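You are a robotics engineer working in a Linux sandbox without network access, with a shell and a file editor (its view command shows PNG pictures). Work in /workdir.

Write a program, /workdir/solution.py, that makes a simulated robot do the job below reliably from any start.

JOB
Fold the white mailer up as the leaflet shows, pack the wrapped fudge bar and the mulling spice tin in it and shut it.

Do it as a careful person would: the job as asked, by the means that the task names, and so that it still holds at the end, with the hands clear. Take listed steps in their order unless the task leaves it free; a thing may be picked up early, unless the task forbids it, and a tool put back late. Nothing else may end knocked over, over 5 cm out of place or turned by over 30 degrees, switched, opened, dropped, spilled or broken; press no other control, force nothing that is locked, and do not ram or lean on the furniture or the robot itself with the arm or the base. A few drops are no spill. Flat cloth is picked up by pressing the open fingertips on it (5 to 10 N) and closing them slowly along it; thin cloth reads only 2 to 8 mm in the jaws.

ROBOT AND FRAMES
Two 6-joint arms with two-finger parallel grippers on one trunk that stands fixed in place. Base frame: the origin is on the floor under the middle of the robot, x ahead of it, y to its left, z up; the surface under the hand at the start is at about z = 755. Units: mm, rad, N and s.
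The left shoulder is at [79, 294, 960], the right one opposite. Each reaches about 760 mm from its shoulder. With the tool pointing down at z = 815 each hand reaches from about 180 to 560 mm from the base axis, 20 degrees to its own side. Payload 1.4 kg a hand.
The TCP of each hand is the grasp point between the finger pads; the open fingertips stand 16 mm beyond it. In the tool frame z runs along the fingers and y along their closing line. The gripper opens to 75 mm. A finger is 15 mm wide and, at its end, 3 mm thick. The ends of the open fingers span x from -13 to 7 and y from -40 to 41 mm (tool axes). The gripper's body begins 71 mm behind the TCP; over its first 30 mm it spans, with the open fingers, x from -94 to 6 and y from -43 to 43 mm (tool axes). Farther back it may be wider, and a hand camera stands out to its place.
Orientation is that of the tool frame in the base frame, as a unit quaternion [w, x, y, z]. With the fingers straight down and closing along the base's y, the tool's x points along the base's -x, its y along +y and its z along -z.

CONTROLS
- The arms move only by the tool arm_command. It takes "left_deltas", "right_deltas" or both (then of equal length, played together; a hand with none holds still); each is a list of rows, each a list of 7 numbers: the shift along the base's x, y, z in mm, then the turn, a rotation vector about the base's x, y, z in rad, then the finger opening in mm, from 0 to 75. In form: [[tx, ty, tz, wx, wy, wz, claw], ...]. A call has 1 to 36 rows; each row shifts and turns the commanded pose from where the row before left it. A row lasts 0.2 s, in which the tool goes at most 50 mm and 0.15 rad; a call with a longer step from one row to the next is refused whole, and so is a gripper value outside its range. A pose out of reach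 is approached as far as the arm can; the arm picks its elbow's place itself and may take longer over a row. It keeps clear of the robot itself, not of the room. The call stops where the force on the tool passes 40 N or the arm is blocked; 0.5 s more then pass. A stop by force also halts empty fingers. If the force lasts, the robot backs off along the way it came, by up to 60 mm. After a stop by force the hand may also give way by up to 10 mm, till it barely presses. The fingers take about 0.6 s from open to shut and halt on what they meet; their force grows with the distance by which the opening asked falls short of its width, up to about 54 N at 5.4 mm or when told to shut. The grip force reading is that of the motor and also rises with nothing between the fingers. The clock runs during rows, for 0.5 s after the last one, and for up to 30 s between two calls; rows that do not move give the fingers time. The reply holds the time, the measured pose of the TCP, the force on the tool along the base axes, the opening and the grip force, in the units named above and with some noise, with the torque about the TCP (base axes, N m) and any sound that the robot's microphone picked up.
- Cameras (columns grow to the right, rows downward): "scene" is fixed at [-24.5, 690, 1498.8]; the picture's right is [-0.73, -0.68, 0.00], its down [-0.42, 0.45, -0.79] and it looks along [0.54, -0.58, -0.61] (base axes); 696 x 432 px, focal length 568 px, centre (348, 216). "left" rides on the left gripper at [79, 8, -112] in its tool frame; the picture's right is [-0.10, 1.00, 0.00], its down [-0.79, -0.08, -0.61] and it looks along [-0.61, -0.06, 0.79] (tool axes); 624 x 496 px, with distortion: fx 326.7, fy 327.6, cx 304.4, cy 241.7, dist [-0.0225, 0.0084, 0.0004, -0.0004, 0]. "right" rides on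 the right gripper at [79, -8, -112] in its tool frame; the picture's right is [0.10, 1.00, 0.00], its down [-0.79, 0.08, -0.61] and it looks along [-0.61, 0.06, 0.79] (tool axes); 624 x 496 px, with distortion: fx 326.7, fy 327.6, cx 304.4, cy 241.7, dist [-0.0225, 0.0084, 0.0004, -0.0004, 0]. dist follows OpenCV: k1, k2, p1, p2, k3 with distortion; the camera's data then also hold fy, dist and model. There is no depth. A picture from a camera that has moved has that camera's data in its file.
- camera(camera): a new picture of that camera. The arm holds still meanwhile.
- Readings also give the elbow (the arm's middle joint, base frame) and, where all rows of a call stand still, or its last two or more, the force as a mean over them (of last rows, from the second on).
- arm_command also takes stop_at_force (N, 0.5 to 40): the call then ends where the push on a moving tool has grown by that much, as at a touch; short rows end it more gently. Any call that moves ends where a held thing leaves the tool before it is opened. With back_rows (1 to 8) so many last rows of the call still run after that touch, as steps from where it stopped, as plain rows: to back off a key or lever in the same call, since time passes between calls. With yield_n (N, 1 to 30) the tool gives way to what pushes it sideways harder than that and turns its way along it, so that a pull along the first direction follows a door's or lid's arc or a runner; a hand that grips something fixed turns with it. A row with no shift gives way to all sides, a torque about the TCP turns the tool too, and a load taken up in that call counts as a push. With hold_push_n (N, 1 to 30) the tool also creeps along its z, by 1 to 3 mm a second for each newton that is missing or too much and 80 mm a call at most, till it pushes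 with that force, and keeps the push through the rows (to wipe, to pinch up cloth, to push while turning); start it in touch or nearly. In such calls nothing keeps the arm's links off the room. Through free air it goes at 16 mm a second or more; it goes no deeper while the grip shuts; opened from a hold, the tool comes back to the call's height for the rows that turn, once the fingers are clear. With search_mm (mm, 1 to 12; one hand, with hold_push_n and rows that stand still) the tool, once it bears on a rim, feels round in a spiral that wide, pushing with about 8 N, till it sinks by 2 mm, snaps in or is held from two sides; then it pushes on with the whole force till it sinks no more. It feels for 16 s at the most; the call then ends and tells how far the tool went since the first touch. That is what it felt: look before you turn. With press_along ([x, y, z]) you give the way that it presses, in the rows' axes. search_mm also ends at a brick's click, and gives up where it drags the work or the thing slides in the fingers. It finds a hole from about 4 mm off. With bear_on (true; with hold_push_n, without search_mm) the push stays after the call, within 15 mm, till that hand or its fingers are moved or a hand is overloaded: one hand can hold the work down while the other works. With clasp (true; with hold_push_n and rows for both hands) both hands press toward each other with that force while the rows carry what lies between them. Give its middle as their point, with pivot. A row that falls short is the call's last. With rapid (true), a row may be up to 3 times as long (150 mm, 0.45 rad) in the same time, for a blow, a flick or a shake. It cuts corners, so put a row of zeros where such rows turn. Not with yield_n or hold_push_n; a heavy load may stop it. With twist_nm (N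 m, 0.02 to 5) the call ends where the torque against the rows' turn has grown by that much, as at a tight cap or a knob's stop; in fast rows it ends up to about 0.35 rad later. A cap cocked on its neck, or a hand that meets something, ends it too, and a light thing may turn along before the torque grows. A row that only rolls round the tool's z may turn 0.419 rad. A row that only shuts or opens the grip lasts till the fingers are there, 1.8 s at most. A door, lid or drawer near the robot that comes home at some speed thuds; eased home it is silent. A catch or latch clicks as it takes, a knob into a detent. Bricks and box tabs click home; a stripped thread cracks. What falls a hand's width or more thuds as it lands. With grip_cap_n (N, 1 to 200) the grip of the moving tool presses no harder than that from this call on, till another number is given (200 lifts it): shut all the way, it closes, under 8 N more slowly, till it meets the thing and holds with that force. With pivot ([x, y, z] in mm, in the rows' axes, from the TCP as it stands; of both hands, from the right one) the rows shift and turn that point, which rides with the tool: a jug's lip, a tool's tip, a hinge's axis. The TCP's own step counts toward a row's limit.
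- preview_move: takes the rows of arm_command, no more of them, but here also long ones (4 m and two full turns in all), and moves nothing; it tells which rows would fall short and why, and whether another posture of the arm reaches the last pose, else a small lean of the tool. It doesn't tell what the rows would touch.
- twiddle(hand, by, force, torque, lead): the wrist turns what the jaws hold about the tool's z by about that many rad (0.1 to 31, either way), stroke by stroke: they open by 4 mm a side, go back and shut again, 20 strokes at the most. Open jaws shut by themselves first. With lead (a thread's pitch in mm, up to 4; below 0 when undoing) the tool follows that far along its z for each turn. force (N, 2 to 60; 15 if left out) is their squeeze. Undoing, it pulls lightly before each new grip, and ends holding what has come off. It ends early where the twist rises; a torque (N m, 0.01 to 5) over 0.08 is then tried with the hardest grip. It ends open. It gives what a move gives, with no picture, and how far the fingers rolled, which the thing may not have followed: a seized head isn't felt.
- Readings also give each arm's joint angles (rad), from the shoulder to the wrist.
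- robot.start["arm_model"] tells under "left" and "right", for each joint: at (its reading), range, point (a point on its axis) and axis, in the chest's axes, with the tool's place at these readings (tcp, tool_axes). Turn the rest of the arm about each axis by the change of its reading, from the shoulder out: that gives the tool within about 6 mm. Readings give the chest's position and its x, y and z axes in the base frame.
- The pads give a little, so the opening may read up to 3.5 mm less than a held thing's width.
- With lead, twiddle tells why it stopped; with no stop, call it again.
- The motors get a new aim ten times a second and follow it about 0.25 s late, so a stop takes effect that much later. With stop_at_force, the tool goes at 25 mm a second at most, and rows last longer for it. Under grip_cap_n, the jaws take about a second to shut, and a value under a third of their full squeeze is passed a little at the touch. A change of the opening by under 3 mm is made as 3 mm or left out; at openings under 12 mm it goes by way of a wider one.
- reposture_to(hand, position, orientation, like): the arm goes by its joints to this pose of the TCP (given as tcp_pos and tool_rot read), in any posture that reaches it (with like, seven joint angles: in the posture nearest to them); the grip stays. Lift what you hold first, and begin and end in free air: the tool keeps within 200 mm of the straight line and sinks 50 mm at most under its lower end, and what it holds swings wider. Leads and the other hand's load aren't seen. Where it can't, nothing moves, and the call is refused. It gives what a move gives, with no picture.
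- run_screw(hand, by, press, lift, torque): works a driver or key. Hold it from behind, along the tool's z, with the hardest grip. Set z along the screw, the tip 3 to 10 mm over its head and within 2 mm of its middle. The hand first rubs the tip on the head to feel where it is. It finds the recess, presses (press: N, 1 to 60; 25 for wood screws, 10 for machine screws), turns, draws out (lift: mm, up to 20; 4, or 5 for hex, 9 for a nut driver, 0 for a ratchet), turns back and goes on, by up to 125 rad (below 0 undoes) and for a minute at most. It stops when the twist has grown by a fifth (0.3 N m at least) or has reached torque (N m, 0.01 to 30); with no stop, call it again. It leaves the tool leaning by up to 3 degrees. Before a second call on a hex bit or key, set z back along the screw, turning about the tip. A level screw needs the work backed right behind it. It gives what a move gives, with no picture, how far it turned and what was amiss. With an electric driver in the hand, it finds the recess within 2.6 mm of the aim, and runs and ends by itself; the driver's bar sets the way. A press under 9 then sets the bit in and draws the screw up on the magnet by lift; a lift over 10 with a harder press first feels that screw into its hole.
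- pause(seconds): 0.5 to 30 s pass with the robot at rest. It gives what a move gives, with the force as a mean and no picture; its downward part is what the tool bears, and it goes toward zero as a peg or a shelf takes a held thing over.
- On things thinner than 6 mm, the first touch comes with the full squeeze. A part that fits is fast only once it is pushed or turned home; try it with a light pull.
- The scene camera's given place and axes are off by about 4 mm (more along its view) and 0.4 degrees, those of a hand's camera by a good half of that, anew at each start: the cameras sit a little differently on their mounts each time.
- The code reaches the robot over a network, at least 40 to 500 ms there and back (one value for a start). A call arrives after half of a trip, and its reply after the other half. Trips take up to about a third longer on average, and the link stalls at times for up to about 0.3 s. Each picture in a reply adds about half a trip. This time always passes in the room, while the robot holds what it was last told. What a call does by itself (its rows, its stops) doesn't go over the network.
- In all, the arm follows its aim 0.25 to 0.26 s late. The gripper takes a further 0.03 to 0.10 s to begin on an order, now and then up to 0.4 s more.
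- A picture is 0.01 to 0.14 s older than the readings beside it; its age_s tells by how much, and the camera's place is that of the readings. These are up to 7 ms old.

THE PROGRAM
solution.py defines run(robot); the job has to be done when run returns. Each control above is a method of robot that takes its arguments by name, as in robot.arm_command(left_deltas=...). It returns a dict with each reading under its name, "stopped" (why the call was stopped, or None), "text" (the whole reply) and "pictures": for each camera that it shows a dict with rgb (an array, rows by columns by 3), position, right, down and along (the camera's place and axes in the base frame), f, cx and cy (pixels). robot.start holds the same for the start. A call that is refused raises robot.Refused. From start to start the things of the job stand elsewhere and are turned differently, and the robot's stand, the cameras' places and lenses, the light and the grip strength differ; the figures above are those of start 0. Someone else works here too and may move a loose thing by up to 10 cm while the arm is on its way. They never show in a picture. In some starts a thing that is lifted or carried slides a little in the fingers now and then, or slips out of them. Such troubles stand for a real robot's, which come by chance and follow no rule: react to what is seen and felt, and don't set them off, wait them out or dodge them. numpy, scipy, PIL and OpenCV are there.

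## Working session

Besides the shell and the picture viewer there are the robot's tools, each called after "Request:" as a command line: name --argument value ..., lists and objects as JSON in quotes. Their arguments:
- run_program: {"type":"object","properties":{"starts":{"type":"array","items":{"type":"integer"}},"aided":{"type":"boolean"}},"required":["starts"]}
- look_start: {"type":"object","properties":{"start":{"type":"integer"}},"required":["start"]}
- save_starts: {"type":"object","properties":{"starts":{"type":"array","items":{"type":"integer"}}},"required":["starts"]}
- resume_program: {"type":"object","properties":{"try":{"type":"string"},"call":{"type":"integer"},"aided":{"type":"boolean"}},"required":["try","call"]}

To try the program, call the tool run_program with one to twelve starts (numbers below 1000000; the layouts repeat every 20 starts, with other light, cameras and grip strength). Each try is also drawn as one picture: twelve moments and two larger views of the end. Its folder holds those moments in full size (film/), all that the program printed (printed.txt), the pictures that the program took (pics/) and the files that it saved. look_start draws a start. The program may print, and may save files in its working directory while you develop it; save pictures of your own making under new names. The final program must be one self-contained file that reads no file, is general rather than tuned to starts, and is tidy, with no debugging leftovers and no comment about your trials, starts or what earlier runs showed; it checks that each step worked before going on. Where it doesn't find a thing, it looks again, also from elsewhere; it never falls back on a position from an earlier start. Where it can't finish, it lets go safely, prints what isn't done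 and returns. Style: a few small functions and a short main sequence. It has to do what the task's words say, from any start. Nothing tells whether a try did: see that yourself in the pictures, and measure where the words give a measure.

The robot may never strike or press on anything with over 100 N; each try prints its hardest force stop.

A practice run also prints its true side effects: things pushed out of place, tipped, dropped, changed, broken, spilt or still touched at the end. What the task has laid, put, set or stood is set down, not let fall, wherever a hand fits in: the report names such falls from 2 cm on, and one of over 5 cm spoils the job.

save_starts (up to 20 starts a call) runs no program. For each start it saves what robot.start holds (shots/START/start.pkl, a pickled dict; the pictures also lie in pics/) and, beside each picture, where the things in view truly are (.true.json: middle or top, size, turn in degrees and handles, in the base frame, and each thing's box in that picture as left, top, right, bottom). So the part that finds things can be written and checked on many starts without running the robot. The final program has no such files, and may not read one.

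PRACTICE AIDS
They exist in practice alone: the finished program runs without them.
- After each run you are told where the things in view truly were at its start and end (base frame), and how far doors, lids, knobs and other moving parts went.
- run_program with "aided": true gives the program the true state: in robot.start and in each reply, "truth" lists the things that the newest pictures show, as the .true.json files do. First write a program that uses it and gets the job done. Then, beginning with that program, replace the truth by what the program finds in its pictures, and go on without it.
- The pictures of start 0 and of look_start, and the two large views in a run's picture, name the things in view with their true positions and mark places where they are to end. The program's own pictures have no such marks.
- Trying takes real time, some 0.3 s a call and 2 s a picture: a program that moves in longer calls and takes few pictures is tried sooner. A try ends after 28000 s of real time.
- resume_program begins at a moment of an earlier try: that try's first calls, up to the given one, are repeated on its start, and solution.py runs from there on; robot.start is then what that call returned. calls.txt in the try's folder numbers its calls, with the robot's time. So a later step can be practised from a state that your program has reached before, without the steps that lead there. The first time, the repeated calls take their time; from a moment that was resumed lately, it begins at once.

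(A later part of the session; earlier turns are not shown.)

```bash
cd /workdir && cat exp_common.py && cat dev.py && cat solution.py
```

```text
import sys; sys.path.insert(0,'/workdir')
import core as C
from core import *
from dev import *
def calib(b):
    t=[x for x in things(b.robot.start['truth']) if x['name']=='white mailer'][0]
    b.mailer=rigid(p=(*t['centre'][:2],TABLE)); S=[]
    home={h:b.aim(h) for h in SIDES}
    for h,s in SIDES.items():
        a=b.arms[h]
        for k,T in enumerate([hand((-50,s*20,95),-s*10),hand((0,s*110,70),-s*80,15),hand((40,s*60,50),-s*20,10,-s*25),hand((-20,s*130,60),-s*40,30)]):
            b.move(**{h:[T]}); e=(b.tip(h)-T)[:3,3]; b.settle(h); print('err',e,(b.tip(h)-T)[:3,3],b.robot.n)
            v=snap(b,h,'cal')
            if k==0:
                v.hidden,hid=v.hidden*0,v.hidden
                x,*q=fit_mount(v,a); print('mount',x,q); a.mount=rigid(p=x)@MOUNT[h]; v.hidden=hid
            cam,_,n,sd=fit_mailer(v,inv(b.mailer)@v.pose,{},[15,15,15,4,4,4],reaches=(40,30,20,12,6,3,2)); S.append((h,v,cam)); print(h,k,n,sd)
        b.move(**{h:[hand((-20,s*250,130),-s*30)]})
    print(calibrate(b,S)); print(b.mailer[:3,3],np.degrees(turn_of(b.mailer[:3,:3])),[np.degrees(a.offsets) for a in b.arms.values()])
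    for a in b.arms.values(): a.aim=a.true(a.wanted)@rigid(p=TIP)
def seen_tip(b,h,tag='',free={}):
    v=snap(b,h,tag); cam,ang,n,sd=fit_mailer(v,inv(b.mailer)@v.pose,b.angles,[4,4,3,1,1,1],free)
    return cam@inv(b.arms[h].mount)@rigid(p=TIP),n,sd
NAME={1:'left',-1:'right'}
def H(s,p,yaw=0,pitch=0,roll=0,w=0):
    """Left-hand pose mirrored for side s; with w, the point is the outer finger's tip."""
    return hand((p[0],s*p[1],p[2]),s*yaw,pitch,s*roll)@rigid(p=(0,-s*w/2,0))
def go(b,paths,grip={},**k): return b.move(**{NAME[s]:p for s,p in paths.items()},grip={NAME[s]:w for s,w in grip.items()},**k)
def tp(b,tag,*ss):
    print(b.robot.n,tag,*[f"{NAME[s][0]}{b.tip(NAME[s])[:3,3]} F{b.arms[NAME[s]].felt()}/{np.linalg.norm(b.arms[NAME[s]].force):.0f}" for s in ss],'|',brief(b.robot.truth))
def true_mailer(b):
    t={x['name']:x for x in things(b.robot.truth)}; m=t['white mailer']
    return rigid(rz(m['yaw']+90),(*m['centre'][:2],TABLE))
def sync(b):
    if not hasattr(b,'gauge'): b.gauge=b.mailer@inv(true_mailer(b))
    b.mailer=b.gauge@true_mailer(b); b.angles.update(angles_of(b.robot.truth))
def hold(b,s,T,force=15,both={}):
    h=NAME[s]
    go(b,{s:[rigid(p=(0,0,30))@T,rigid(p=(0,0,7))@T],**both},{s:0}); go(b,{s:[T,(T,(0,0,-force))]},step=5)
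def unhold(b,s,up=60):
    T=b.aim(NAME[s]); go(b,{s:[T,rigid(p=(0,0,up))@T]})
def peel(b,s,hinge,out,radius,R,top=50,push=7,name=None,w=40):
    h=NAME[s]; hinge,out=vec(*hinge,1),vec(*out,0); off=rigid(p=(0,w/2*np.sign(-R[:3,1]@out),0))
    def L(a,gap=0,dz=0): t=np.radians(a); return rigid(R[:3,:3],hinge+out*(radius*np.cos(t)+gap)+(0,0,radius*np.sin(t)+dz))@off
    def P(a): return (L(a),-out*push*np.interp(a,[0,20,50],[1,1,.3]))
    for k in range(4):
        go(b,{s:[L(0,9,25),L(0,7,8)]},{s:w}); b.settle(h)
        go(b,{s:[L(0,5),(L(0,4),(0,0,-2)),(L(0),-out*push+(0,0,-3))]},step=4); log=[]
        def lead(): d=(b.tip(h)-b.aim(h))[:3,3]; log.append(f"{d} {brief(b.robot.truth).split('t0')[-1]}"); return -d@out
        lead()
        for lo,hi in((2,20),(20,35),(35,top)):
            go(b,{s:[P(a) for a in np.linspace(lo,hi,4)]},step=3)
            if lead()>16: break
        else:
            go(b,{s:[L(top-5),L(top-20,12)]},step=10); lead(); print('peel ok',*log,sep=' | '); return True
        go(b,{s:[L(hi,0,15)]}); print('peel slip',*log,sep=' | ')
def drag(b,goal,spots={1:(0,120),-1:(0,-120)},force=5):
    """goal: new mailer pose in the base frame"""
    Ts={s:hand((*p,3),-s*30,0) for s,p in spots.items()}
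    go(b,{s:[rigid(p=(0,0,50))@T,rigid(p=(0,0,7))@T] for s,T in Ts.items()},{s:0 for s in Ts})
    D=inv(b.mailer)@goal; F=vec(0,0,-force); G=F+.45*force*unit(D[:3,3])
    go(b,{s:[T,(T,F),(T,G),(D@T,G),(D@T,F/2)] for s,T in Ts.items()},step=12); tp(b,'dragged',*Ts)
    go(b,{s:[D@T,rigid(p=(0,0,70))@D@T] for s,T in Ts.items()})
def pinch_peel(b,s,hinge,out,radius,yaw,pitch=0,top=38,press=16,split=False):
    h=NAME[s]; out=vec(*out,0); axis=np.cross(out,(0,0,1)); R0=hand((0,0,0),yaw,pitch)[:3,:3]
    W=min(75,radius+16); A=vec(*hinge,3)+out*(radius+4.5-W); w=radius+6
    def P(phi,w,dz=0,F=0,lever=1):
        R=turn(axis*np.radians(phi)); return rigid(R@R0,A+R@out*w/2+(0,0,dz)),(0,0,-F),-R@out*w/2*lever
    go(b,{s:[P(-3,W,30),P(-3,W,8)]},{s:W},grip_cap_n=200); b.settle(h)
    go(b,{s:[P(-3,W),P(-3,W,0,3,0)]},step=4)
    A=A+out*(W-4.5-w)/2
    go(b,{s:[P(-3,w,0,3,0)]*2},{s:w}); tp(b,f'closed {b.arms[h].width} {b.robot.last[h+"_finger_force"]}',s)
    go(b,{s:[P(-3,w,0,press,.6)]*3+[P(-3,w-1,0,press,.6)]*3},{s:[w]*3+[w-3.2]*3}); tp(b,f'pressed {b.arms[h].width} {b.robot.last[h+"_finger_force"]}',s)
    legs=[(4,3.2),(11,3.2),(18,6.4),(25,6.4),(32,9.6),(top,9.6)]
    for part in([[l] for l in legs] if split else [legs]):
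        go(b,{s:[P(a,w-1-d/2,0,press) for a,d in part]},{s:[w-d for a,d in part]}); tp(b,f'{part[-1]} w{b.arms[h].width} {b.robot.last[h+"_finger_force"]}',s)
    snap(b,h,'top')
    go(b,{s:[P(top*.8,w-6,0,5),P(top*.6,W,0,1),P(top*.5,W,8)]},{s:W}); T=b.aim(h)
    go(b,{s:[rigid(p=out*4+(0,0,40))@T]}); tp(b,'off',s); sync(b)
def hold_side(b,s,force=24,y=178):
    T=H(s,(0,y,3),-90,35)
    go(b,{s:[rigid(p=(0,0,50))@T,rigid(p=(0,0,7))@T]},{s:75}); go(b,{s:[T,(T,(0,0,-force))]},step=5)
def torque(a,rest=0,k=6): return k*np.clip(a-rest,0,.3*a+12)
def behind(a,rest=0,rad=0,y=None,r=None,R=-52):
    r=r or np.interp(a,[10,55,85],[112,105,95]); y=y or np.interp(a,[10,70],[82,72])
    t=np.radians(a); T=H(1,(54+r*np.cos(t)+2*np.sin(t),y,r*np.sin(t)-2*np.cos(t)+4),0,0,R)
    f=(torque(a,rest)+30*np.cos(t))/r; rad=rad*f
    return T,vec(-f*np.sin(t)-rad*np.cos(t),-1.5*max(0,1-a/80),f*np.cos(t)-rad*np.sin(t))
def lift_lid(b):
    s=1; R=-52
    hold(b,-1,H(-1,(-10,30,3),-80,35),15)
    go(b,{s:[H(s,(170,160,30),0,0,R),H(s,(170,142,9),0,0,R)]},{s:0}); b.settle('left')
    go(b,{s:[H(s,(170,130,5),0,0,R),(H(s,(168,84,5),0,0,R),(0,-s*2,0))]},step=6); tp(b,'in',s)
    go(b,{s:[behind(a) for a in range(5,91,7)]},step=8); tp(b,'up',s)
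    go(b,{s:[behind(a,46,y=78) for a in(75,65,55,45)]+[behind(33,46,y=100)[0],behind(30,46,y=175)[0]]},step=12); tp(b,'down',s)
    unhold(b,-1)
def front_arc(b,top=145,rest=18,y=65):
    s=1; w=30
    def F(a,gap=0,dz=0,rest=rest):
        t=np.radians(a); r=62 if a<=90 else 49
        p=vec(-54-r*np.cos(t)-1.5*np.sin(t)-gap,y,1.5+r*np.sin(t)-1.5*np.cos(t)-13*(a<=90)+dz); p[2]=max(p[2],3)
        f=vec(min(5,torque(a,rest)/62/np.sin(t)),0,0) if a<=90 else torque(a,rest)/r*vec(np.sin(t),0,np.cos(t))
        return H(s,p,-90,25,0,-w),f
    go(b,{s:[F(rest,10,40)[0],F(rest,9)[0]]},{s:w}); b.settle('left')
    last=rest
    for a in(40,60,90,110,130,top):
        go(b,{s:[F(x) for x in np.linspace(last,a,4)]},step=6); last=a; tp(b,f'front {a}',s)
        if a in(90,top): snap(b,'left',f'{a}')
    go(b,{s:[F(a,rest=88) for a in(130,115,100,90,80)]+[F(80,15)[0],F(80,15,50)[0]]},step=10); tp(b,'front off',s)
def on(name,point,angles):
    T=panel_poses(angles)[name]; return apply(T,point),T[:3,2],T[:3,0]
def back_pt(a,rest=0,y=70,gain=1):
    r=np.interp(a,[30,90],[88,80]); M=torque(a,rest)*gain
    p,n,u=on('lid',(54+r,y,-2.5),{'back':a,'lid':M*(r-61)/r/5.4})
    return H(1,p,0,0,-52),M/r*(n-u*np.interp(a,[70,95],[.35,0]))
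def bear(b,s):
    h=NAME[s]; go(b,{s:[(b.aim(h),b.mailer[:3,:3].T@b.arms[h].felt())]})
def drag2(b,goal,force=5,y=170):
    Ts={s:H(s,(-15,y,3),-90,22) for s in(1,-1)}
    go(b,{s:[rigid(p=(0,0,50))@T,rigid(p=(0,0,7))@T] for s,T in Ts.items()},{s:0 for s in Ts})
    D=inv(b.mailer)@goal; F=vec(0,0,-force); G=F+.45*force*unit(D[:3,3])
    go(b,{s:[T,(T,F),(T,G),(D@T,G),(D@T,F/2)] for s,T in Ts.items()},step=12); tp(b,'dragged',*Ts)
    go(b,{s:[D@T,rigid(p=(0,0,70))@D@T] for s,T in Ts.items()}); sync(b)
def wait(b,t):
    while t>0: b.robot.pause(seconds=min(30,t)); t-=30
def front_pt(a,rest=0,y=-55,gap=0,dz=0):
    f=np.interp(a,[80,100],[0,1]); M=.75*torque(a,rest)
    e=on('front',(-116,y,0),{'front':a})[0]+(-4-gap+3,0,-12+dz); e[2]=max(e[2],3)
    p,n,u=on('front',(-104,y,-2),{'front':a})
    Fe=vec(min(5,M/62/np.sin(np.radians(a))),0,0)
    return H(1,e*(1-f)+p*f,-90,25,0)if 0 else rigid(ry(-np.interp(a,[20,100],[25,10]))@H(1,(0,0,0),-90,28)[:3,:3],e*(1-f)+p*f),Fe*(1-f)+f*n*M/50
def fix(b,s,tag='fix',free={}):
    """dev: correct the arm's shift so that its model agrees with the picture"""
    h=NAME[s]; S,n,sd=seen_tip(b,h,tag,free); d=(S-b.tip(h))[:3,3]; a=b.arms[h]
    print(b.robot.n,'fix',d,np.degrees(turn_of(S[:3,:3]@b.tip(h)[:3,:3].T)),n,sd[:3]); d=b.mailer[:3,:3]@d
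    a.shift=a.shift+d; a.aim=rigid(p=d)@a.aim
def pp(b,s,hinge,out,radius,yaw=0,pitch=10,top=38,press=20,back=7,look=True):
    h=NAME[s]; w=radius+back; W=min(75,w+9); out=vec(*out,0); axis=np.cross(out,(0,0,1)); R0=hand((0,0,0),yaw,pitch)[:3,:3]
    def P(phi,w,dz=0,F=0,lever=1,more=0):
        R=turn(axis*np.radians(phi)); return rigid(R@R0,vec(*hinge,3+dz)-(back+more)*out+R@out*w/2),(0,0,-F),-R@out*w/2*lever
    def log(t): tp(b,f'{t} w{b.arms[h].width} {b.robot.last[h+"_finger_force"]}',s)
    go(b,{s:[P(-4,W,35)]},{s:W},grip_cap_n=200)
    if look: fix(b,s)
    go(b,{s:[P(-4,W,8)]}); b.settle(h)
    go(b,{s:[P(-4,W),P(-4,W,0,4,0)]},step=4); log('down')
    go(b,{s:[P(-4,w,0,4,0)]*2},{s:w-1}); log('closed')
    go(b,{s:[P(-4,w,0,press,.4)]}); go(b,{s:[P(-4,w-1,0,press,.4)]*4},{s:w-10},grip_cap_n=12); log('pressed')
    for part in((4,12,20),(29,top)): go(b,{s:[P(a,w-1-a/10,0,press) for a in part]}); log(part[-1])
    wait(b,4)
    go(b,{s:[P(top*.8,w-6,0,5),P(top*.6,W,0,1),P(top*.5,W,8)]},{s:W},grip_cap_n=200); T=b.aim(h)
    go(b,{s:[rigid(p=out*4+(0,0,40))@T]}); tp(b,'off',s); sync(b)
def side_front(a,rest=0,y=None):
    M=.75*torque(a,rest); r=50
    p,n,u=on('front',(-54-r,y or np.interp(a,[10,70],[82,76]),-2.5),{'front':a}); p[2]=max(p[2],5)
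    return H(1,p+(np.interp(a,[20,90],[0,-9]),0,0),0,0,-52),M/r*n+(0,-1*max(0,1-a/80),0)
def hold_wide(b,s,x,y,force=22):
    T=H(s,(x,y,3),-90,38); go(b,{s:[rigid(p=(0,0,50))@T,rigid(p=(0,0,7))@T]},{s:75}); go(b,{s:[T,(T,(0,0,-force))]},step=5)
def park(b,*ss): go(b,{s:[H(s,(-30,190,90),-90,22)] for s in ss})
def ear_pt(b,s,end,a,rest=0,gap=0,dz=0,gain=1):
    e={'front':-1,'back':1}[end]; name=f'{NAME[s]} {end} ear'; d=42
    p,n,u=on(name,(e*(54+32),s*(85.3+d),-2.5-gap),{**b.angles,name:a})
    pitch,roll=(np.interp(a,[-10,70,155],t) for t in {'front':((42,55,52),(14,14,0)),'back':((53,55,30),(-14,29,33))}[end])
    return rigid(H(s,(0,0,0),-90,pitch,roll)[:3,:3],p+(0,0,dz)),n*gain*min(65,25+(a-rest))*(a>rest)/d
def overview(b,s,tag='over'):
    go(b,{s:[H(s,(-30,150,120),-90,5)]},{s:75}); snap(b,NAME[s],tag); sync(b); tp(b,tag)
def fold_ear(b,s,end,top=158):
    name=f'{NAME[s]} {end} ear'; r=b.angles.get(name,0)
    T=ear_pt(b,s,end,r,r,gap=12)[0]
    go(b,{s:[H(s,(-20,215,85),-90,40),rigid(p=(0,s*45,10))@T,T]},{s:0})
    go(b,{s:[ear_pt(b,s,end,a,r) for a in np.linspace(r,90,8)]},step=8); tp(b,'ear 90',s)
    go(b,{s:[ear_pt(b,s,end,a,r) for a in np.linspace(100,top,5)]},step=8); wait(b,6); tp(b,f'ear top {ear_pt(b,s,end,top)[0][:3,3]}',s)
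    go(b,{s:[ear_pt(b,s,end,a,99,gain=.5) for a in(140,120,100,80)]+[rigid(p=(0,s*60,30))@ear_pt(b,s,end,75)[0]]},step=12); tp(b,'ear off',s)
def ear2(b,s,end,a,rest=0,gap=0,dz=0,gain=1,A=None):
    """pose, force, opening"""
    e={'front':-1,'back':1}[end]; name=f'{NAME[s]} {end} ear'; d=np.interp(a,[0,60],[43,39])
    p,n,u=on(name,(e*(54+17),s*(85.3+d),-gap),{**(A or b.angles),name:a})
    w=np.interp(a,[0,60,90,120,160],[70,50,35,35,50]) if e>0 else 0
    pitch=np.interp(a,[0,90,160],[51,49,45])
    roll=np.interp(a,[90,150],[5,12])*e
    T=rigid(H(s,(0,0,0),-90,pitch,roll)[:3,:3],p+(0,0,dz)+(np.interp(a,[0,60,110,160],[2.5,0,0,-2.5])*e,s*np.interp(a,[0,60,120,160],[0,5,5,1]),0))@rigid(p=(0,-s*e*w/2,0))
    return T,n*gain*np.clip(1.6*(a-rest),0,30+.3*a)/d,w
def base_pose(s,y=5): return H(s,(1,y,3),-90,35)
def hold_base(b,s,force=20,w=45,y=22):
    T=base_pose(s,y); go(b,{s:[rigid(p=(0,s*60,80))@T,rigid(p=(0,0,8))@T]},{s:w}); go(b,{s:[T,(T,(0,0,-force))]},step=5)
def wing_pose(b,s,a,A=None,pitch=40,d=26,r=178):
    name=f'{NAME[s]} wing'; P=panel_poses({**(A or b.angles),name:a})[name]
    return P@rigid(ry(90),(r,s*(77.3+d),1.5))@H(s,(0,0,0),-90,pitch)

def fold_ear2(b,s,end,top=160):
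    name=f'{NAME[s]} {end} ear'; r=b.angles.get(name,0)
    def run(angles,rest,**k):
        P=[ear2(b,s,end,a,rest,**k) for a in angles]; go(b,{s:[p[:2] for p in P]},{s:[p[2] for p in P]},step=8)
    T,_,w=ear2(b,s,end,r,r,gap=9)
    go(b,{s:[rigid(p=(0,s*50,35))@T,rigid(p=(0,s*35,5))@T,T]},{s:w}); b.settle(NAME[s]); tp(b,'at',s)
    run(np.linspace(r,45,5),r); tp(b,f'45 {b.aim(NAME[s])[:3,3]}',s)
    run(np.linspace(55,95,4),r); tp(b,f'95 {b.aim(NAME[s])[:3,3]}',s)
    run(np.linspace(105,top,5),r); wait(b,8); tp(b,f'top {b.aim(NAME[s])[:3,3]}',s); snap(b,NAME[s],'top')
    run((145,125,105,85),95); T=b.aim(NAME[s]); go(b,{s:[rigid(p=(0,s*70,25))@T]}); tp(b,'off',s)
def flatten_wing(b,s):
    r=b.angles[f'{NAME[s]} wing']; T=wing_pose(b,s,r)
    go(b,{s:[T@rigid(p=(0,0,-60)),T]},{s:40}); go(b,{s:[T]*2},{s:0},grip_cap_n=20)
    go(b,{s:[wing_pose(b,s,a) for a in np.linspace(r,-14,4)]}); wait(b,3); tp(b,'twisted',s)
    T=wing_pose(b,s,0); go(b,{s:[T,T,T,T@rigid(p=(0,0,-60))]},{s:[0,40]},grip_cap_n=200); tp(b,'flat',s)
def ear2(b,s,end,a,rest=0,gap=0,A=None):
    e={'front':-1,'back':1}[end]; name=f"{NAME[s]} {end} ear"; d=np.interp(a,[0,40],[38,34])
    p,n,u=on(name,(e*(54+26),s*(85.3+d),-gap),{**(A or b.angles),name:a})
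    w=np.interp(a,[0,60],[42,15]); roll=np.interp(a,[10,60],[24,18]) if e>0 else -5
    off=np.interp(a,[0,60,110,160],[9 if e>0 else 5,0,0,-2.5])*e,s*np.interp(a,[0,60,120,160],[0,5,5,1]),0
    T=rigid(H(s,(0,0,0),-90,43,roll)[:3,:3],p+off)@rigid(p=(0,-s*e*w/2,0))
    return T,n*np.clip(1.4*(a-rest),0,25+.25*a)/d,w
def base_pose(s,y=22): return H(s,(0,y,3),-90,35)
def hold_base(b,s,force=20,w=75):
    T=base_pose(s); go(b,{s:[b.aim(NAME[s])]*3+[rigid(p=(0,s*40,90))@T,rigid(p=(0,0,8))@T]},{s:20})
    go(b,{s:[rigid(p=(0,0,8))@T]*3+[T,(T,(0,0,-force))]},{s:w},step=5)
def leave_base(b,s):
    T=base_pose(s); go(b,{s:[T]+[rigid(p=(0,0,6))@T]*4+[rigid(p=(0,s*40,90))@T,H(s,(-30,190,120),-90,22)]},{s:[b.arms[NAME[s]].grip,20]})
def nudge_back(b,s):
    def P(a,gap=0): return wing_pose(b,s,0,{**b.angles,'back':a,'lid':0},43,-8,180)@rigid(p=(0,-s*(22+gap*-1),0))
    r=b.angles['back']; T=P(r,14)
    go(b,{s:[T@rigid(p=(0,0,-90)),T]},{s:44}); go(b,{s:[P(r),(P(101),(-1,0,0))]},step=10); wait(b,3); tp(b,'nudged',s)
    T=P(86,14); go(b,{s:[T,T@rigid(p=(0,0,-90))]},step=15); tp(b,'left it',s)
def front_grip(s,a,y=45): return panel_poses({'front':a})['front']@rigid(ry(-90),(-54-38,s*y,1.5))@H(s,(0,0,0),-90,35)
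def hold_front(b,s,force=8):
    T=front_grip(s,b.angles['front']); go(b,{s:[T@rigid(p=(0,0,-70)),T]},{s:34}); go(b,{s:[T]*2},{s:0},grip_cap_n=200)
< truncated lines 225-281 >
...itch,np.degrees(np.arctan2(d[2],d[0]))),np.linalg.norm(d),A
def seat(b,s):
    h=NAME[s]
    def T(z,y=85.3): return H(s,(0,y,z),0,30)
    def log(t): tp(b,f'{t} w{b.arms[h].width} {b.robot.last[h+"_finger_force"]}',s)
    go(b,{s:[T(38,83),T(38,84.5),T(38)]},{s:[30,22,15]}); log('15')
    go(b,{s:[T(38)]*3},{s:0},grip_cap_n=15); log('cap15')
    for k in range(3):
        go(b,{s:[T(36)]*3},{s:0},grip_cap_n=4+3*k); log('cap4')
        go(b,{s:[(T(22),(0,0,-8-3*k))]},step=2); log('dragged')
        if 'click' in b.robot.last['text']: break
    go(b,{s:[T(24)]*4+[T(100)]},{s:[0,30]},grip_cap_n=200); tp(b,'off',s)
def seat(b,s):
    h=NAME[s]
    def T(z,y=85.3): return H(s,(0,y,z),0,30)
    def log(t): tp(b,f'{t} w{b.arms[h].width} {b.robot.last[h+"_finger_force"]}',s)
    go(b,{s:[T(32,82),T(36,84),T(40),T(43)]},{s:[30,22,15,8]},step=2); log('8')
    go(b,{s:[T(43)]*2},{s:0}); log('shut')
    for k in range(3):
        go(b,{s:[T(40)]*3},{s:0},grip_cap_n=4+3*k); log('cap4')
        go(b,{s:[(T(26),(0,0,-8-3*k))]},step=2); log('dragged')
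        if 'click' in b.robot.last['text']: break
    go(b,{s:[T(28)]*4+[T(100)]},{s:30},grip_cap_n=200); tp(b,'off',s)
ITEM={1:'wrapped fudge bar',-1:'mulling spice tin'}
def item_pose(b,s):
    t=[x for x in things(b.robot.truth) if x['name']==ITEM[s]][0]
    return inv(b.mailer)@b.gauge@rigid(rz((t['yaw']+90)%180-90),(*t['centre'][:2],TABLE)),t
def pack(b,s):
    h=NAME[s]; I,t=item_pose(b,s); w=t['size'][1]; G=hand((-2,0,1),0,30)
    def up(z): return rigid(p=(0,0,z))
    def log(k): tp(b,f'{k} w{b.arms[h].width} {b.robot.last[h+"_finger_force"]} {[(x["centre"],x["yaw"],x["tilt"]) for x in things(b.robot.truth) if x["name"]==ITEM[s]]}',s)
    go(b,{s:[I@G@rigid(p=(0,0,-70))]},{s:75}); b.settle(h); snap(b,h,'pre')
    go(b,{s:[I@up(25)@G]}); b.settle(h); snap(b,h,'pre2')
    go(b,{s:[I@G,(I@G,(0,0,-2))]},step=8); log('down')
    go(b,{s:[(I@G,(0,0,-1))]*2},{s:w+8}); go(b,{s:[(I@G,(0,0,-1))]*6},{s:0},grip_cap_n=5); log('gripped')
    P=rigid(p=(1.5,s*30,3))
    go(b,{s:[I@up(30)@G,I@up(90)@G,rigid(p=(-25,s*220,95))@G,up(90)@P@rigid(p=(-25,0,0))@G,up(75)@P@G]},step=25); b.settle(h); fix(b,s); log('over')
    go(b,{s:[up(40)@P@G]},step=10); b.settle(h); snap(b,h,'in')
    go(b,{s:[up(5)@P@G,(P@G,(0,0,-2))]},step=6); log('placed')
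    go(b,{s:[P@G]*4},{s:w+7},grip_cap_n=200); log('open')
    go(b,{s:[up(25)@P@G,up(100)@P@rigid(p=(-20,0,0))@G]},step=12); snap(b,h,'after'); log('after')
    go(b,{s:[H(s,(-30,190,120),-90,22)]})
def lid_grip(s,lid=0): return panel_poses({'back':89,'lid':lid})['lid']@rigid(ry(90),(168,s*59,1.5))@H(s,(0,0,0),-90,68)
def flap_pt(s,a,rest=-11,gap=0):
    A={'back':89,'lid':0,'flap':a}; p,n,u=on('flap',(262,s*38,-gap-np.interp(a,[30,90],[4,0])),A)
    return H(s,p,-90,62),n*3.8*np.clip(a-rest,0,.3*a+14)/42,A
def fold_flap(b,s,top=118):
    G=lid_grip(-s); r=b.angles.get('flap',0); T=flap_pt(s,r,r,14)[0]
    go(b,{-s:[G@rigid(p=(0,0,-110)),G],s:[rigid(p=(0,s*90,10))@T,T]},{-s:34,s:0}); go(b,{-s:[G]*2},{-s:0},grip_cap_n=200); tp(b,'lid held',s,-s); snap(b,NAME[s],'held')
    def run(angles,rest):
        P=[flap_pt(s,a,rest) for a in angles]; go(b,{s:[p[:2] for p in P],-s:[(G,-p[1]*(1,1,0)) for p in P]},step=8)
    run(np.linspace(r,55,6),r); tp(b,f'55 {b.aim(NAME[s])[:3,3]}',s,-s)
    run(np.linspace(65,top,5),r); wait(b,3); tp(b,f'top {b.aim(NAME[s])[:3,3]}',s,-s); snap(b,NAME[s],'top')
    run((100,80,60),69); T=b.aim(NAME[s])
    go(b,{s:[rigid(p=(0,s*130,15))@T],-s:[G]*4+[G@rigid(p=(0,0,-110))]},{-s:34}); tp(b,'off',s)
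def front_grip(s,a,y=52): return panel_poses({'front':a})['front']@rigid(ry(-90),(-54-38,s*y,1.5))@H(s,(0,0,0),-90,42)
def fold_wing(b,s,top=158):
    r=b.angles.get(f'{NAME[s]} wing',0); T=wing_pt(s,r,r,12)[0]
    def run(angles,rest):
        P=[wing_pt(s,a,rest) for a in angles]; go(b,{s:[p[:2] for p in P]},{s:[p[2] for p in P]},step=8); tp(b,f'{angles[-1]} {b.aim(NAME[s])[:3,3]} w{b.arms[NAME[s]].width}',s)
    go(b,{s:[rigid(p=(0,s*60,0))@T,T]},{s:0}); b.settle(NAME[s])
    run(np.linspace(r,45,5),r); run(np.linspace(55,95,5),r); run(np.linspace(105,top,6),r); wait(b,6); snap(b,NAME[s],'top')
    run((140,120,100,85),93); T=b.aim(NAME[s]); go(b,{s:[rigid(p=(0,s*80,0))@T]}); tp(b,'off',s)
def front_grip(s,a,y=50): return panel_poses({'front':a})['front']@rigid(ry(-90),(-54-42,s*y,1.5))@H(s,(0,0,0),-90,47)
def wing_pt(s,a,rest=0,gap=0):
    name=f'{NAME[s]} wing'; lid=np.interp(a-rest,[0,25,50,90],[0,4,4,0]); A={'back':89,'lid':lid,name:a}
    p,n,u=on(name,(115+42,s*(77.3+37),-gap-np.interp(a,[40,90],[4,0])),A)
    w=np.interp(a,[35,65],[0,1])*(58+np.interp(a,[120,150],[8,0])-p[0])
    return rigid(H(s,(0,0,0),-90,75,np.interp(a,[20,70],[-8,0]))[:3,:3],p)@rigid(p=(0,s*w/2,0)),n*np.interp(a-rest,[0,30,110,140],[0,1.6,2.5,0]),w,A
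def lid_grip(s,lid=0): return panel_poses({'back':89,'lid':lid})['lid']@rigid(ry(90),(150,s*62,1.5))@H(s,(0,0,0),-90,72)
def leave_front(b,s):
    T=front_grip(s,91); go(b,{s:[T]*5+[T@rigid(p=(0,0,-70)),H(s,(-54,200,120),-90,40)]},{s:[0,30]})
def flap_pt(s,a,F=0,gap=0):
    A={'back':89,'lid':0,'flap':a}; p,n,u=on('flap',(266,s*38,-gap-np.interp(a,[30,90],[4,0])),A)
    return H(s,p,-90,58),n*F,A
def fold_flap(b,s,top=125):
    h=NAME[s]; G=lid_grip(-s); r=b.angles.get('flap',0); T=flap_pt(s,r,0,14)[0]
    go(b,{-s:[G@rigid(p=(0,0,-110)),G],s:[rigid(p=(0,s*90,10))@T,T]},{-s:34,s:0}); b.settle(h); go(b,{-s:[G]*2},{-s:0},grip_cap_n=200); tp(b,'lid held',s,-s)
    F,last=1,r
    for a in np.linspace(r,top,9)[1:]:
        P=[flap_pt(s,x,f) for x,f in zip(np.linspace(last,a,4)[1:],np.linspace(F,F+.8,4)[1:])]; F+=.8; last=a
        go(b,{s:[p[:2] for p in P],-s:[(G,-p[1]*(.7,1,0)) for p in P]},step=8)
        lag=(b.aim(h)-b.tip(h))[:3,3]@unit(P[-1][1]); tp(b,f'{a:.0f} F{F:.1f} lag{lag:.1f} {b.aim(h)[:3,3]}',s,-s); F+=lag/5
    wait(b,3); snap(b,NAME[s],'top')
    go(b,{s:[flap_pt(s,a,F*f)[:2] for a,f in((105,.6),(85,.2),(62,0))],-s:[G]},step=8); T=b.aim(NAME[s])
    go(b,{s:[rigid(p=(0,s*130,15))@T],-s:[G]*4+[G@rigid(p=(0,0,-110))]},{-s:34}); tp(b,'off',s)
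def hold_front(b,s,force=8,centre=False):
    T=front_grip(s,b.angles['front']); go(b,{s:[T@rigid(p=(0,0,-70)),T]},{s:34}); go(b,{s:[T]*2},{s:0},grip_cap_n=200)
    T=front_grip(s,92)
    if centre:
        b.mailer=rigid(p=(380,0,TABLE)); go(b,{s:[T]},step=8); b.settle(NAME[s])
    go(b,{s:[T,(T,(0,0,-force))]}); tp(b,'front held',s)
def straddle(lid,flap,rf=36,rl=36,s=1,pitch=25,w=None,rear=False):
    A={'back':89.5,'lid':lid,'flap':flap}; f=on('flap',(220+rf,0,0),A)[0]; l=on('lid',(220-rl,0,0),A)[0]; d=l-f
    if w: return H(s,l-(w/2,0,0) if rear else f+(w/2,0,0),-90,pitch),w
    return H(s,(f+l)/2,-90,pitch,np.degrees(np.arctan2(d[2],d[0]))),np.linalg.norm(d)
def close_lid(b,s):
    h=NAME[s]; r=b.angles['flap']
    def run(P,F,tag):
        go(b,{s:[(T,(0,0,-f)) for (T,w),f in zip(P,F)]},{s:[w for T,w in P]},step=6); tp(b,f'{tag} {b.aim(h)[:3,3]} w{b.arms[h].width}/{P[-1][1]:.0f} {b.robot.last[h+"_finger_force"]}',s)
    T,w=straddle(0,r,w=60,s=s)
    go(b,{s:[rigid(p=(0,s*110,30))@T,rigid(p=(0,0,15))@T]},{s:60}); b.settle(h); snap(b,h,'above')
    run([straddle(l,f,w=60,s=s) for l,f in((0,r),(8,80),(16,84),(25,86))],(0,1.5,2,2.2),'25')
    run([straddle(l,f,w=60,s=s) for l,f in((33,84),(41,82),(48,80))],(2,1.6,1.3),'48'); snap(b,h,'48')
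    run([straddle(l,f,s=s) for l,f in((49,82),(49,90),(49,98))],(1.3,1.3,1.3),'98')
    run([straddle(l,f,s=s) for l,f in((49,106),(50,114),(50,114))],(1.3,1.3,1.3),'114'); snap(b,h,'114')
    run([straddle(l,f,s=s) for l,f in((56,114),(62,114),(66,114))],(1.5,1.5,1.5),'66'); snap(b,h,'66')
    run([straddle(l,100,w=66,rear=True,s=s) for l in(66,68,70)],(2,2,2),'opened')
    run([straddle(l,100,w=66,rear=True,s=s) for l in(78,85,91)],(3,4,6),'shut'); wait(b,5); snap(b,h,'shut')
    T=b.aim(h); go(b,{s:[T,rigid(p=(0,0,50))@T]}); wait(b,10); snap(b,h,'off'); tp(b,'off',s)
def span(s,f,l,pitch=25):
    d=l-f; return H(s,(f+l)/2,-90,pitch,np.degrees(np.arctan2(d[2],d[0]))),np.linalg.norm(d)
def lid_pts(lid,flap,rf=36,rl=36,gf=0,gl=0):
    A={'back':89.5,'lid':lid,'flap':flap}; l,n,_=on('lid',(220-rl,0,-gl),A)
    return on('flap',(220+rf,0,-gf),A)[0],l,n
def hold_rim(b,s,force=10):
    T=H(s,(0,85.5,64),-90,50)
    go(b,{s:[rigid(p=(0,s*60,50))@T,rigid(p=(0,0,12))@T]},{s:64}); b.settle(NAME[s]); fix(b,s)
    go(b,{s:[rigid(p=(0,0,6))@T]}); b.settle(NAME[s]); go(b,{s:[T,(T,(0,0,-force))]},step=4); tp(b,'rim',s)
def close_lid(b,s):
    h=NAME[s]; r=b.angles['flap']
    def run(P,tag):
        go(b,{s:[(T,F) for T,w,F in P]},{s:[w for T,w,F in P]},step=6); tp(b,f'{tag} {b.aim(h)[:3,3]} w{b.arms[h].width}/{P[-1][1]:.0f} {b.robot.last[h+"_finger_force"]}',s)
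    def push(lid,rl,F,gl=0,w=74,rise=0):
        _,l,n=lid_pts(lid,0,rl=rl,gl=gl); return *span(s,l+(-w,0,rise),l),F*n
    def pinch(lid,flap,F=1.2,gf=0):
        f,l,n=lid_pts(lid,flap,gf=gf); return *span(s,f,l),F*n
    T=push(0,16,0,6)[0]
    go(b,{s:[rigid(p=(0,s*110,70))@T,rigid(p=(0,0,55))@T]},{s:74}); b.settle(h); snap(b,h,'above')
    run([push(0,16,0,6),push(0,16,0),push(10,16,1.6),push(25,16,2.4)],'25')
    run([push(35,16,2.2,rise=4),push(42,26,2,rise=10),push(49,36,2,rise=12)],'49'); snap(b,h,'49'); mark(b,'49')
    run([pinch(49,r,1.8,4),pinch(49,r+10,1.5),pinch(49,92)],'92')
    run([pinch(49,103),pinch(50,114),pinch(50,114)],'114'); snap(b,h,'114')
    run([pinch(56,114),pinch(62,114),pinch(66,114)],'66'); snap(b,h,'66')
    run([push(l,36,2,w=66) for l in(66,68,70)],'opened')
    run([push(l,36,F,w=66) for l,F in((78,3),(85,4),(91,6))],'shut'); wait(b,5); snap(b,h,'shut')
    T=b.aim(h); go(b,{s:[T,rigid(p=(0,0,50))@T]}); wait(b,10); snap(b,h,'off'); tp(b,'off',s)
def tuck(b,s):
    h=NAME[s]; r=b.angles['flap']; extra=np.zeros(3)
    def run(P,tag,fb=True):
        go(b,{s:[(T,F+extra) for T,w,F in P]},{s:[w for T,w,F in P]},step=6); e=(b.aim(h)-b.tip(h))[:3,3]
        tp(b,f'{tag} e{e} {P[-1][2]+extra} w{b.arms[h].width}/{P[-1][1]:.0f} {b.robot.last[h+"_finger_force"]}',s)
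        extra[:]=extra+e*(.2,0,.3)*fb
    def push(lid,rl,F,gl=0,w=74,rise=0):
        _,l,n=lid_pts(lid,0,rl=rl,gl=gl); return *span(s,l+(-w,0,rise),l),F*n
    def pinch(lid,flap,gf=0):
        f,l,n=lid_pts(lid,flap,gf=gf,rf=40,rl=38); Nf=3.8*(flap-r)/40; Nl=max(.2,(110-Nf*(40+105*np.cos(np.radians(flap))))/67)
        return *span(s,f,l),Nl*n+Nf*ry(-flap)@n
    run([pinch(47,r,4),pinch(47,r+10),pinch(47,90)],'90')
    run([pinch(47,97),pinch(47,104)],'104')
    run([pinch(47,110),pinch(47,116)],'116')
    run([pinch(49,116),pinch(51,116)],'116'); snap(b,h,'116'); snap(b,NAME[-s],'116')
    run([pinch(55,116),pinch(59,116)],'59')
    run([pinch(62,116),pinch(65,116)],'65'); snap(b,h,'65'); extra[:]=0
    run([push(l,38,2,w=66,rise=z) for l,z in((65,-8),(67,-4),(70,0))],'opened',False)
    run([push(l,36,F,w=66) for l,F in((78,3),(85,4),(91,6))],'shut'); wait(b,5); snap(b,h,'shut')
    T=b.aim(h); go(b,{s:[T,rigid(p=(0,0,50))@T]}); wait(b,10); snap(b,h,'off'); tp(b,'off',s)
"""Development helpers (not part of the final program)."""
import pickle, os, glob, copy, traceback
import numpy as np
np.set_printoptions(precision=1,suppress=True,linewidth=200)
SHORT={'front wall':'front','back wall':'back','tuck flap':'flap','lid':'lid'}
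for s in('left','right'):
    SHORT.update({f'{s} front ear':f'{s} front ear',f'{s} back ear':f'{s} back ear',f'{s} lid wing':f'{s} wing',f'{s} outer wall':f'{s} outer',f'{s} wall top':f'{s} top',f'{s} inner wall':f'{s} inner'})
def things(t): return t['things'] if isinstance(t,dict) else (t or [])
def angles_of(t):
    T={SHORT[x['name'][13:]]:x for x in things(t) if x['name'][13:] in SHORT}; A={k:x['now'] for k,x in T.items()}
    for end,e in(('front',-1),('back',1)):
        for k,x in T.items():
            if end+' ear' in k and end not in A: v=np.array(x['axis'])*(1 if 'left' in k else -1)*e; A[end]=float(np.degrees(np.arctan2(v[2],e*np.sign(v[0])*np.hypot(*v[:2]))))
    return A
def ab(n): return ''.join(w[0] for w in n.split()).upper() if ' ' in n else n
def brief(t):
    m=[x for x in things(t) if x['name']=='white mailer']
    return (f"M{m[0]['centre'][0]:.0f},{m[0]['centre'][1]:.0f},{m[0]['centre'][2]-756:.0f} y{m[0]['yaw']+90:.0f} t{m[0]['tilt']} " if m else '')+' '.join(f'{ab(k)}={v:.0f}' for k,v in sorted(angles_of(t).items()) if abs(v)>.5)
class Spy:
    """Wraps the robot: counts calls, keeps pictures and truth."""
    def __init__(s,robot,n=0): s._r=robot; s.start=robot.start; s.Refused=robot.Refused; s.n=n; s.log=[]; s.last=robot.start; s.tag=''; s.truth=robot.start.get('truth'); s.bench=None
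    def __getattr__(s,name):
        def f(**kw):
            r=getattr(s._r,name)(**kw); s.n+=1
            if r.get('truth'): s.truth=r['truth']
            if name=='camera':
                b=s.bench
                s.log.append(dict(tag=f'{s.n} {s.tag}',cam=kw['camera'],pic=r['pictures'][kw['camera']],truth=r.get('truth'),state=None if b is None else state(b)))
            else:
                s.last=r
                if r.get('stopped'): print('  STOP',s.n,r['stopped'])
                for l in r['text'].split('\n'):
                    if name!='preview_move' and any(w in l.lower() for w in('sound','click','short','thud','reach')): print('  TEXT',s.n,l[:40],l[-130:] if len(l)>40 else '')
            return r
        return f
def state(b): return copy.deepcopy({k:(v if k!='arms' else {h:a.__dict__ for h,a in v.items()}) for k,v in b.__dict__.items() if k!='robot'})
def restore(C,st,robot=None):
    b=C.Bench.__new__(C.Bench); b.__dict__.update(copy.deepcopy(st)); b.robot=robot; arms={}
    for h,d in b.arms.items():
        a=C.Arm.__new__(C.Arm); a.__dict__.update(d); arms[h]=a
        a.__dict__.setdefault('unsure',False)
        if a.push.ndim==1: a.push=np.array([a.push,np.zeros(3)])
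    b.arms=arms; return b
def mark(b,name):
    pickle.dump((b.robot.n,state(b)),open(f'ck_{name}.pkl','wb')); print('MARK',name,'call',b.robot.n,'t',b.robot.last['time_s'])
def resume(C,robot,run,name):
    n,st=pickle.load(open(glob.glob(f'/workdir/runs/{run:03d}_*/ck_{name}.pkl')[0],'rb'))
    spy=Spy(robot,n); b=restore(C,st,spy); spy.bench=b; return b
def fresh(C,robot):
    spy=Spy(robot); b=C.Bench(spy); spy.bench=b; return b
def finish(b): pickle.dump(b.robot.log,open('log.pkl','wb'))
def snap(b,cam,tag):
    b.robot.tag=tag; v=b.look(cam); b.robot.tag=''; return v
def say(b,tag,*sides):
    print(b.robot.n,tag,*[f"{h[0]} tip{b.tip(h)[:3,3]} aim{b.aim(h)[:3,3]} F{b.arms[h].force} w{b.arms[h].width:.0f}" for h in sides],'|',brief(b.robot.truth))
def guarded(f,b):
    import sys
    out=sys.stdout; sys.stdout=open('out.txt','w',buffering=1)
    try: f(b)
    except Exception: traceback.print_exc(file=sys.stdout)
    mark(b,'end'); finish(b); sys.stdout=out
import sys; sys.path.insert(0,'/workdir')
from exp_common import *
def main(b):
    tuck(b,1)
    unhold(b,-1)
    park(b,1,-1); snap(b,'scene','after')
def run(robot): guarded(main,resume(C,robot,55,'49'))
```

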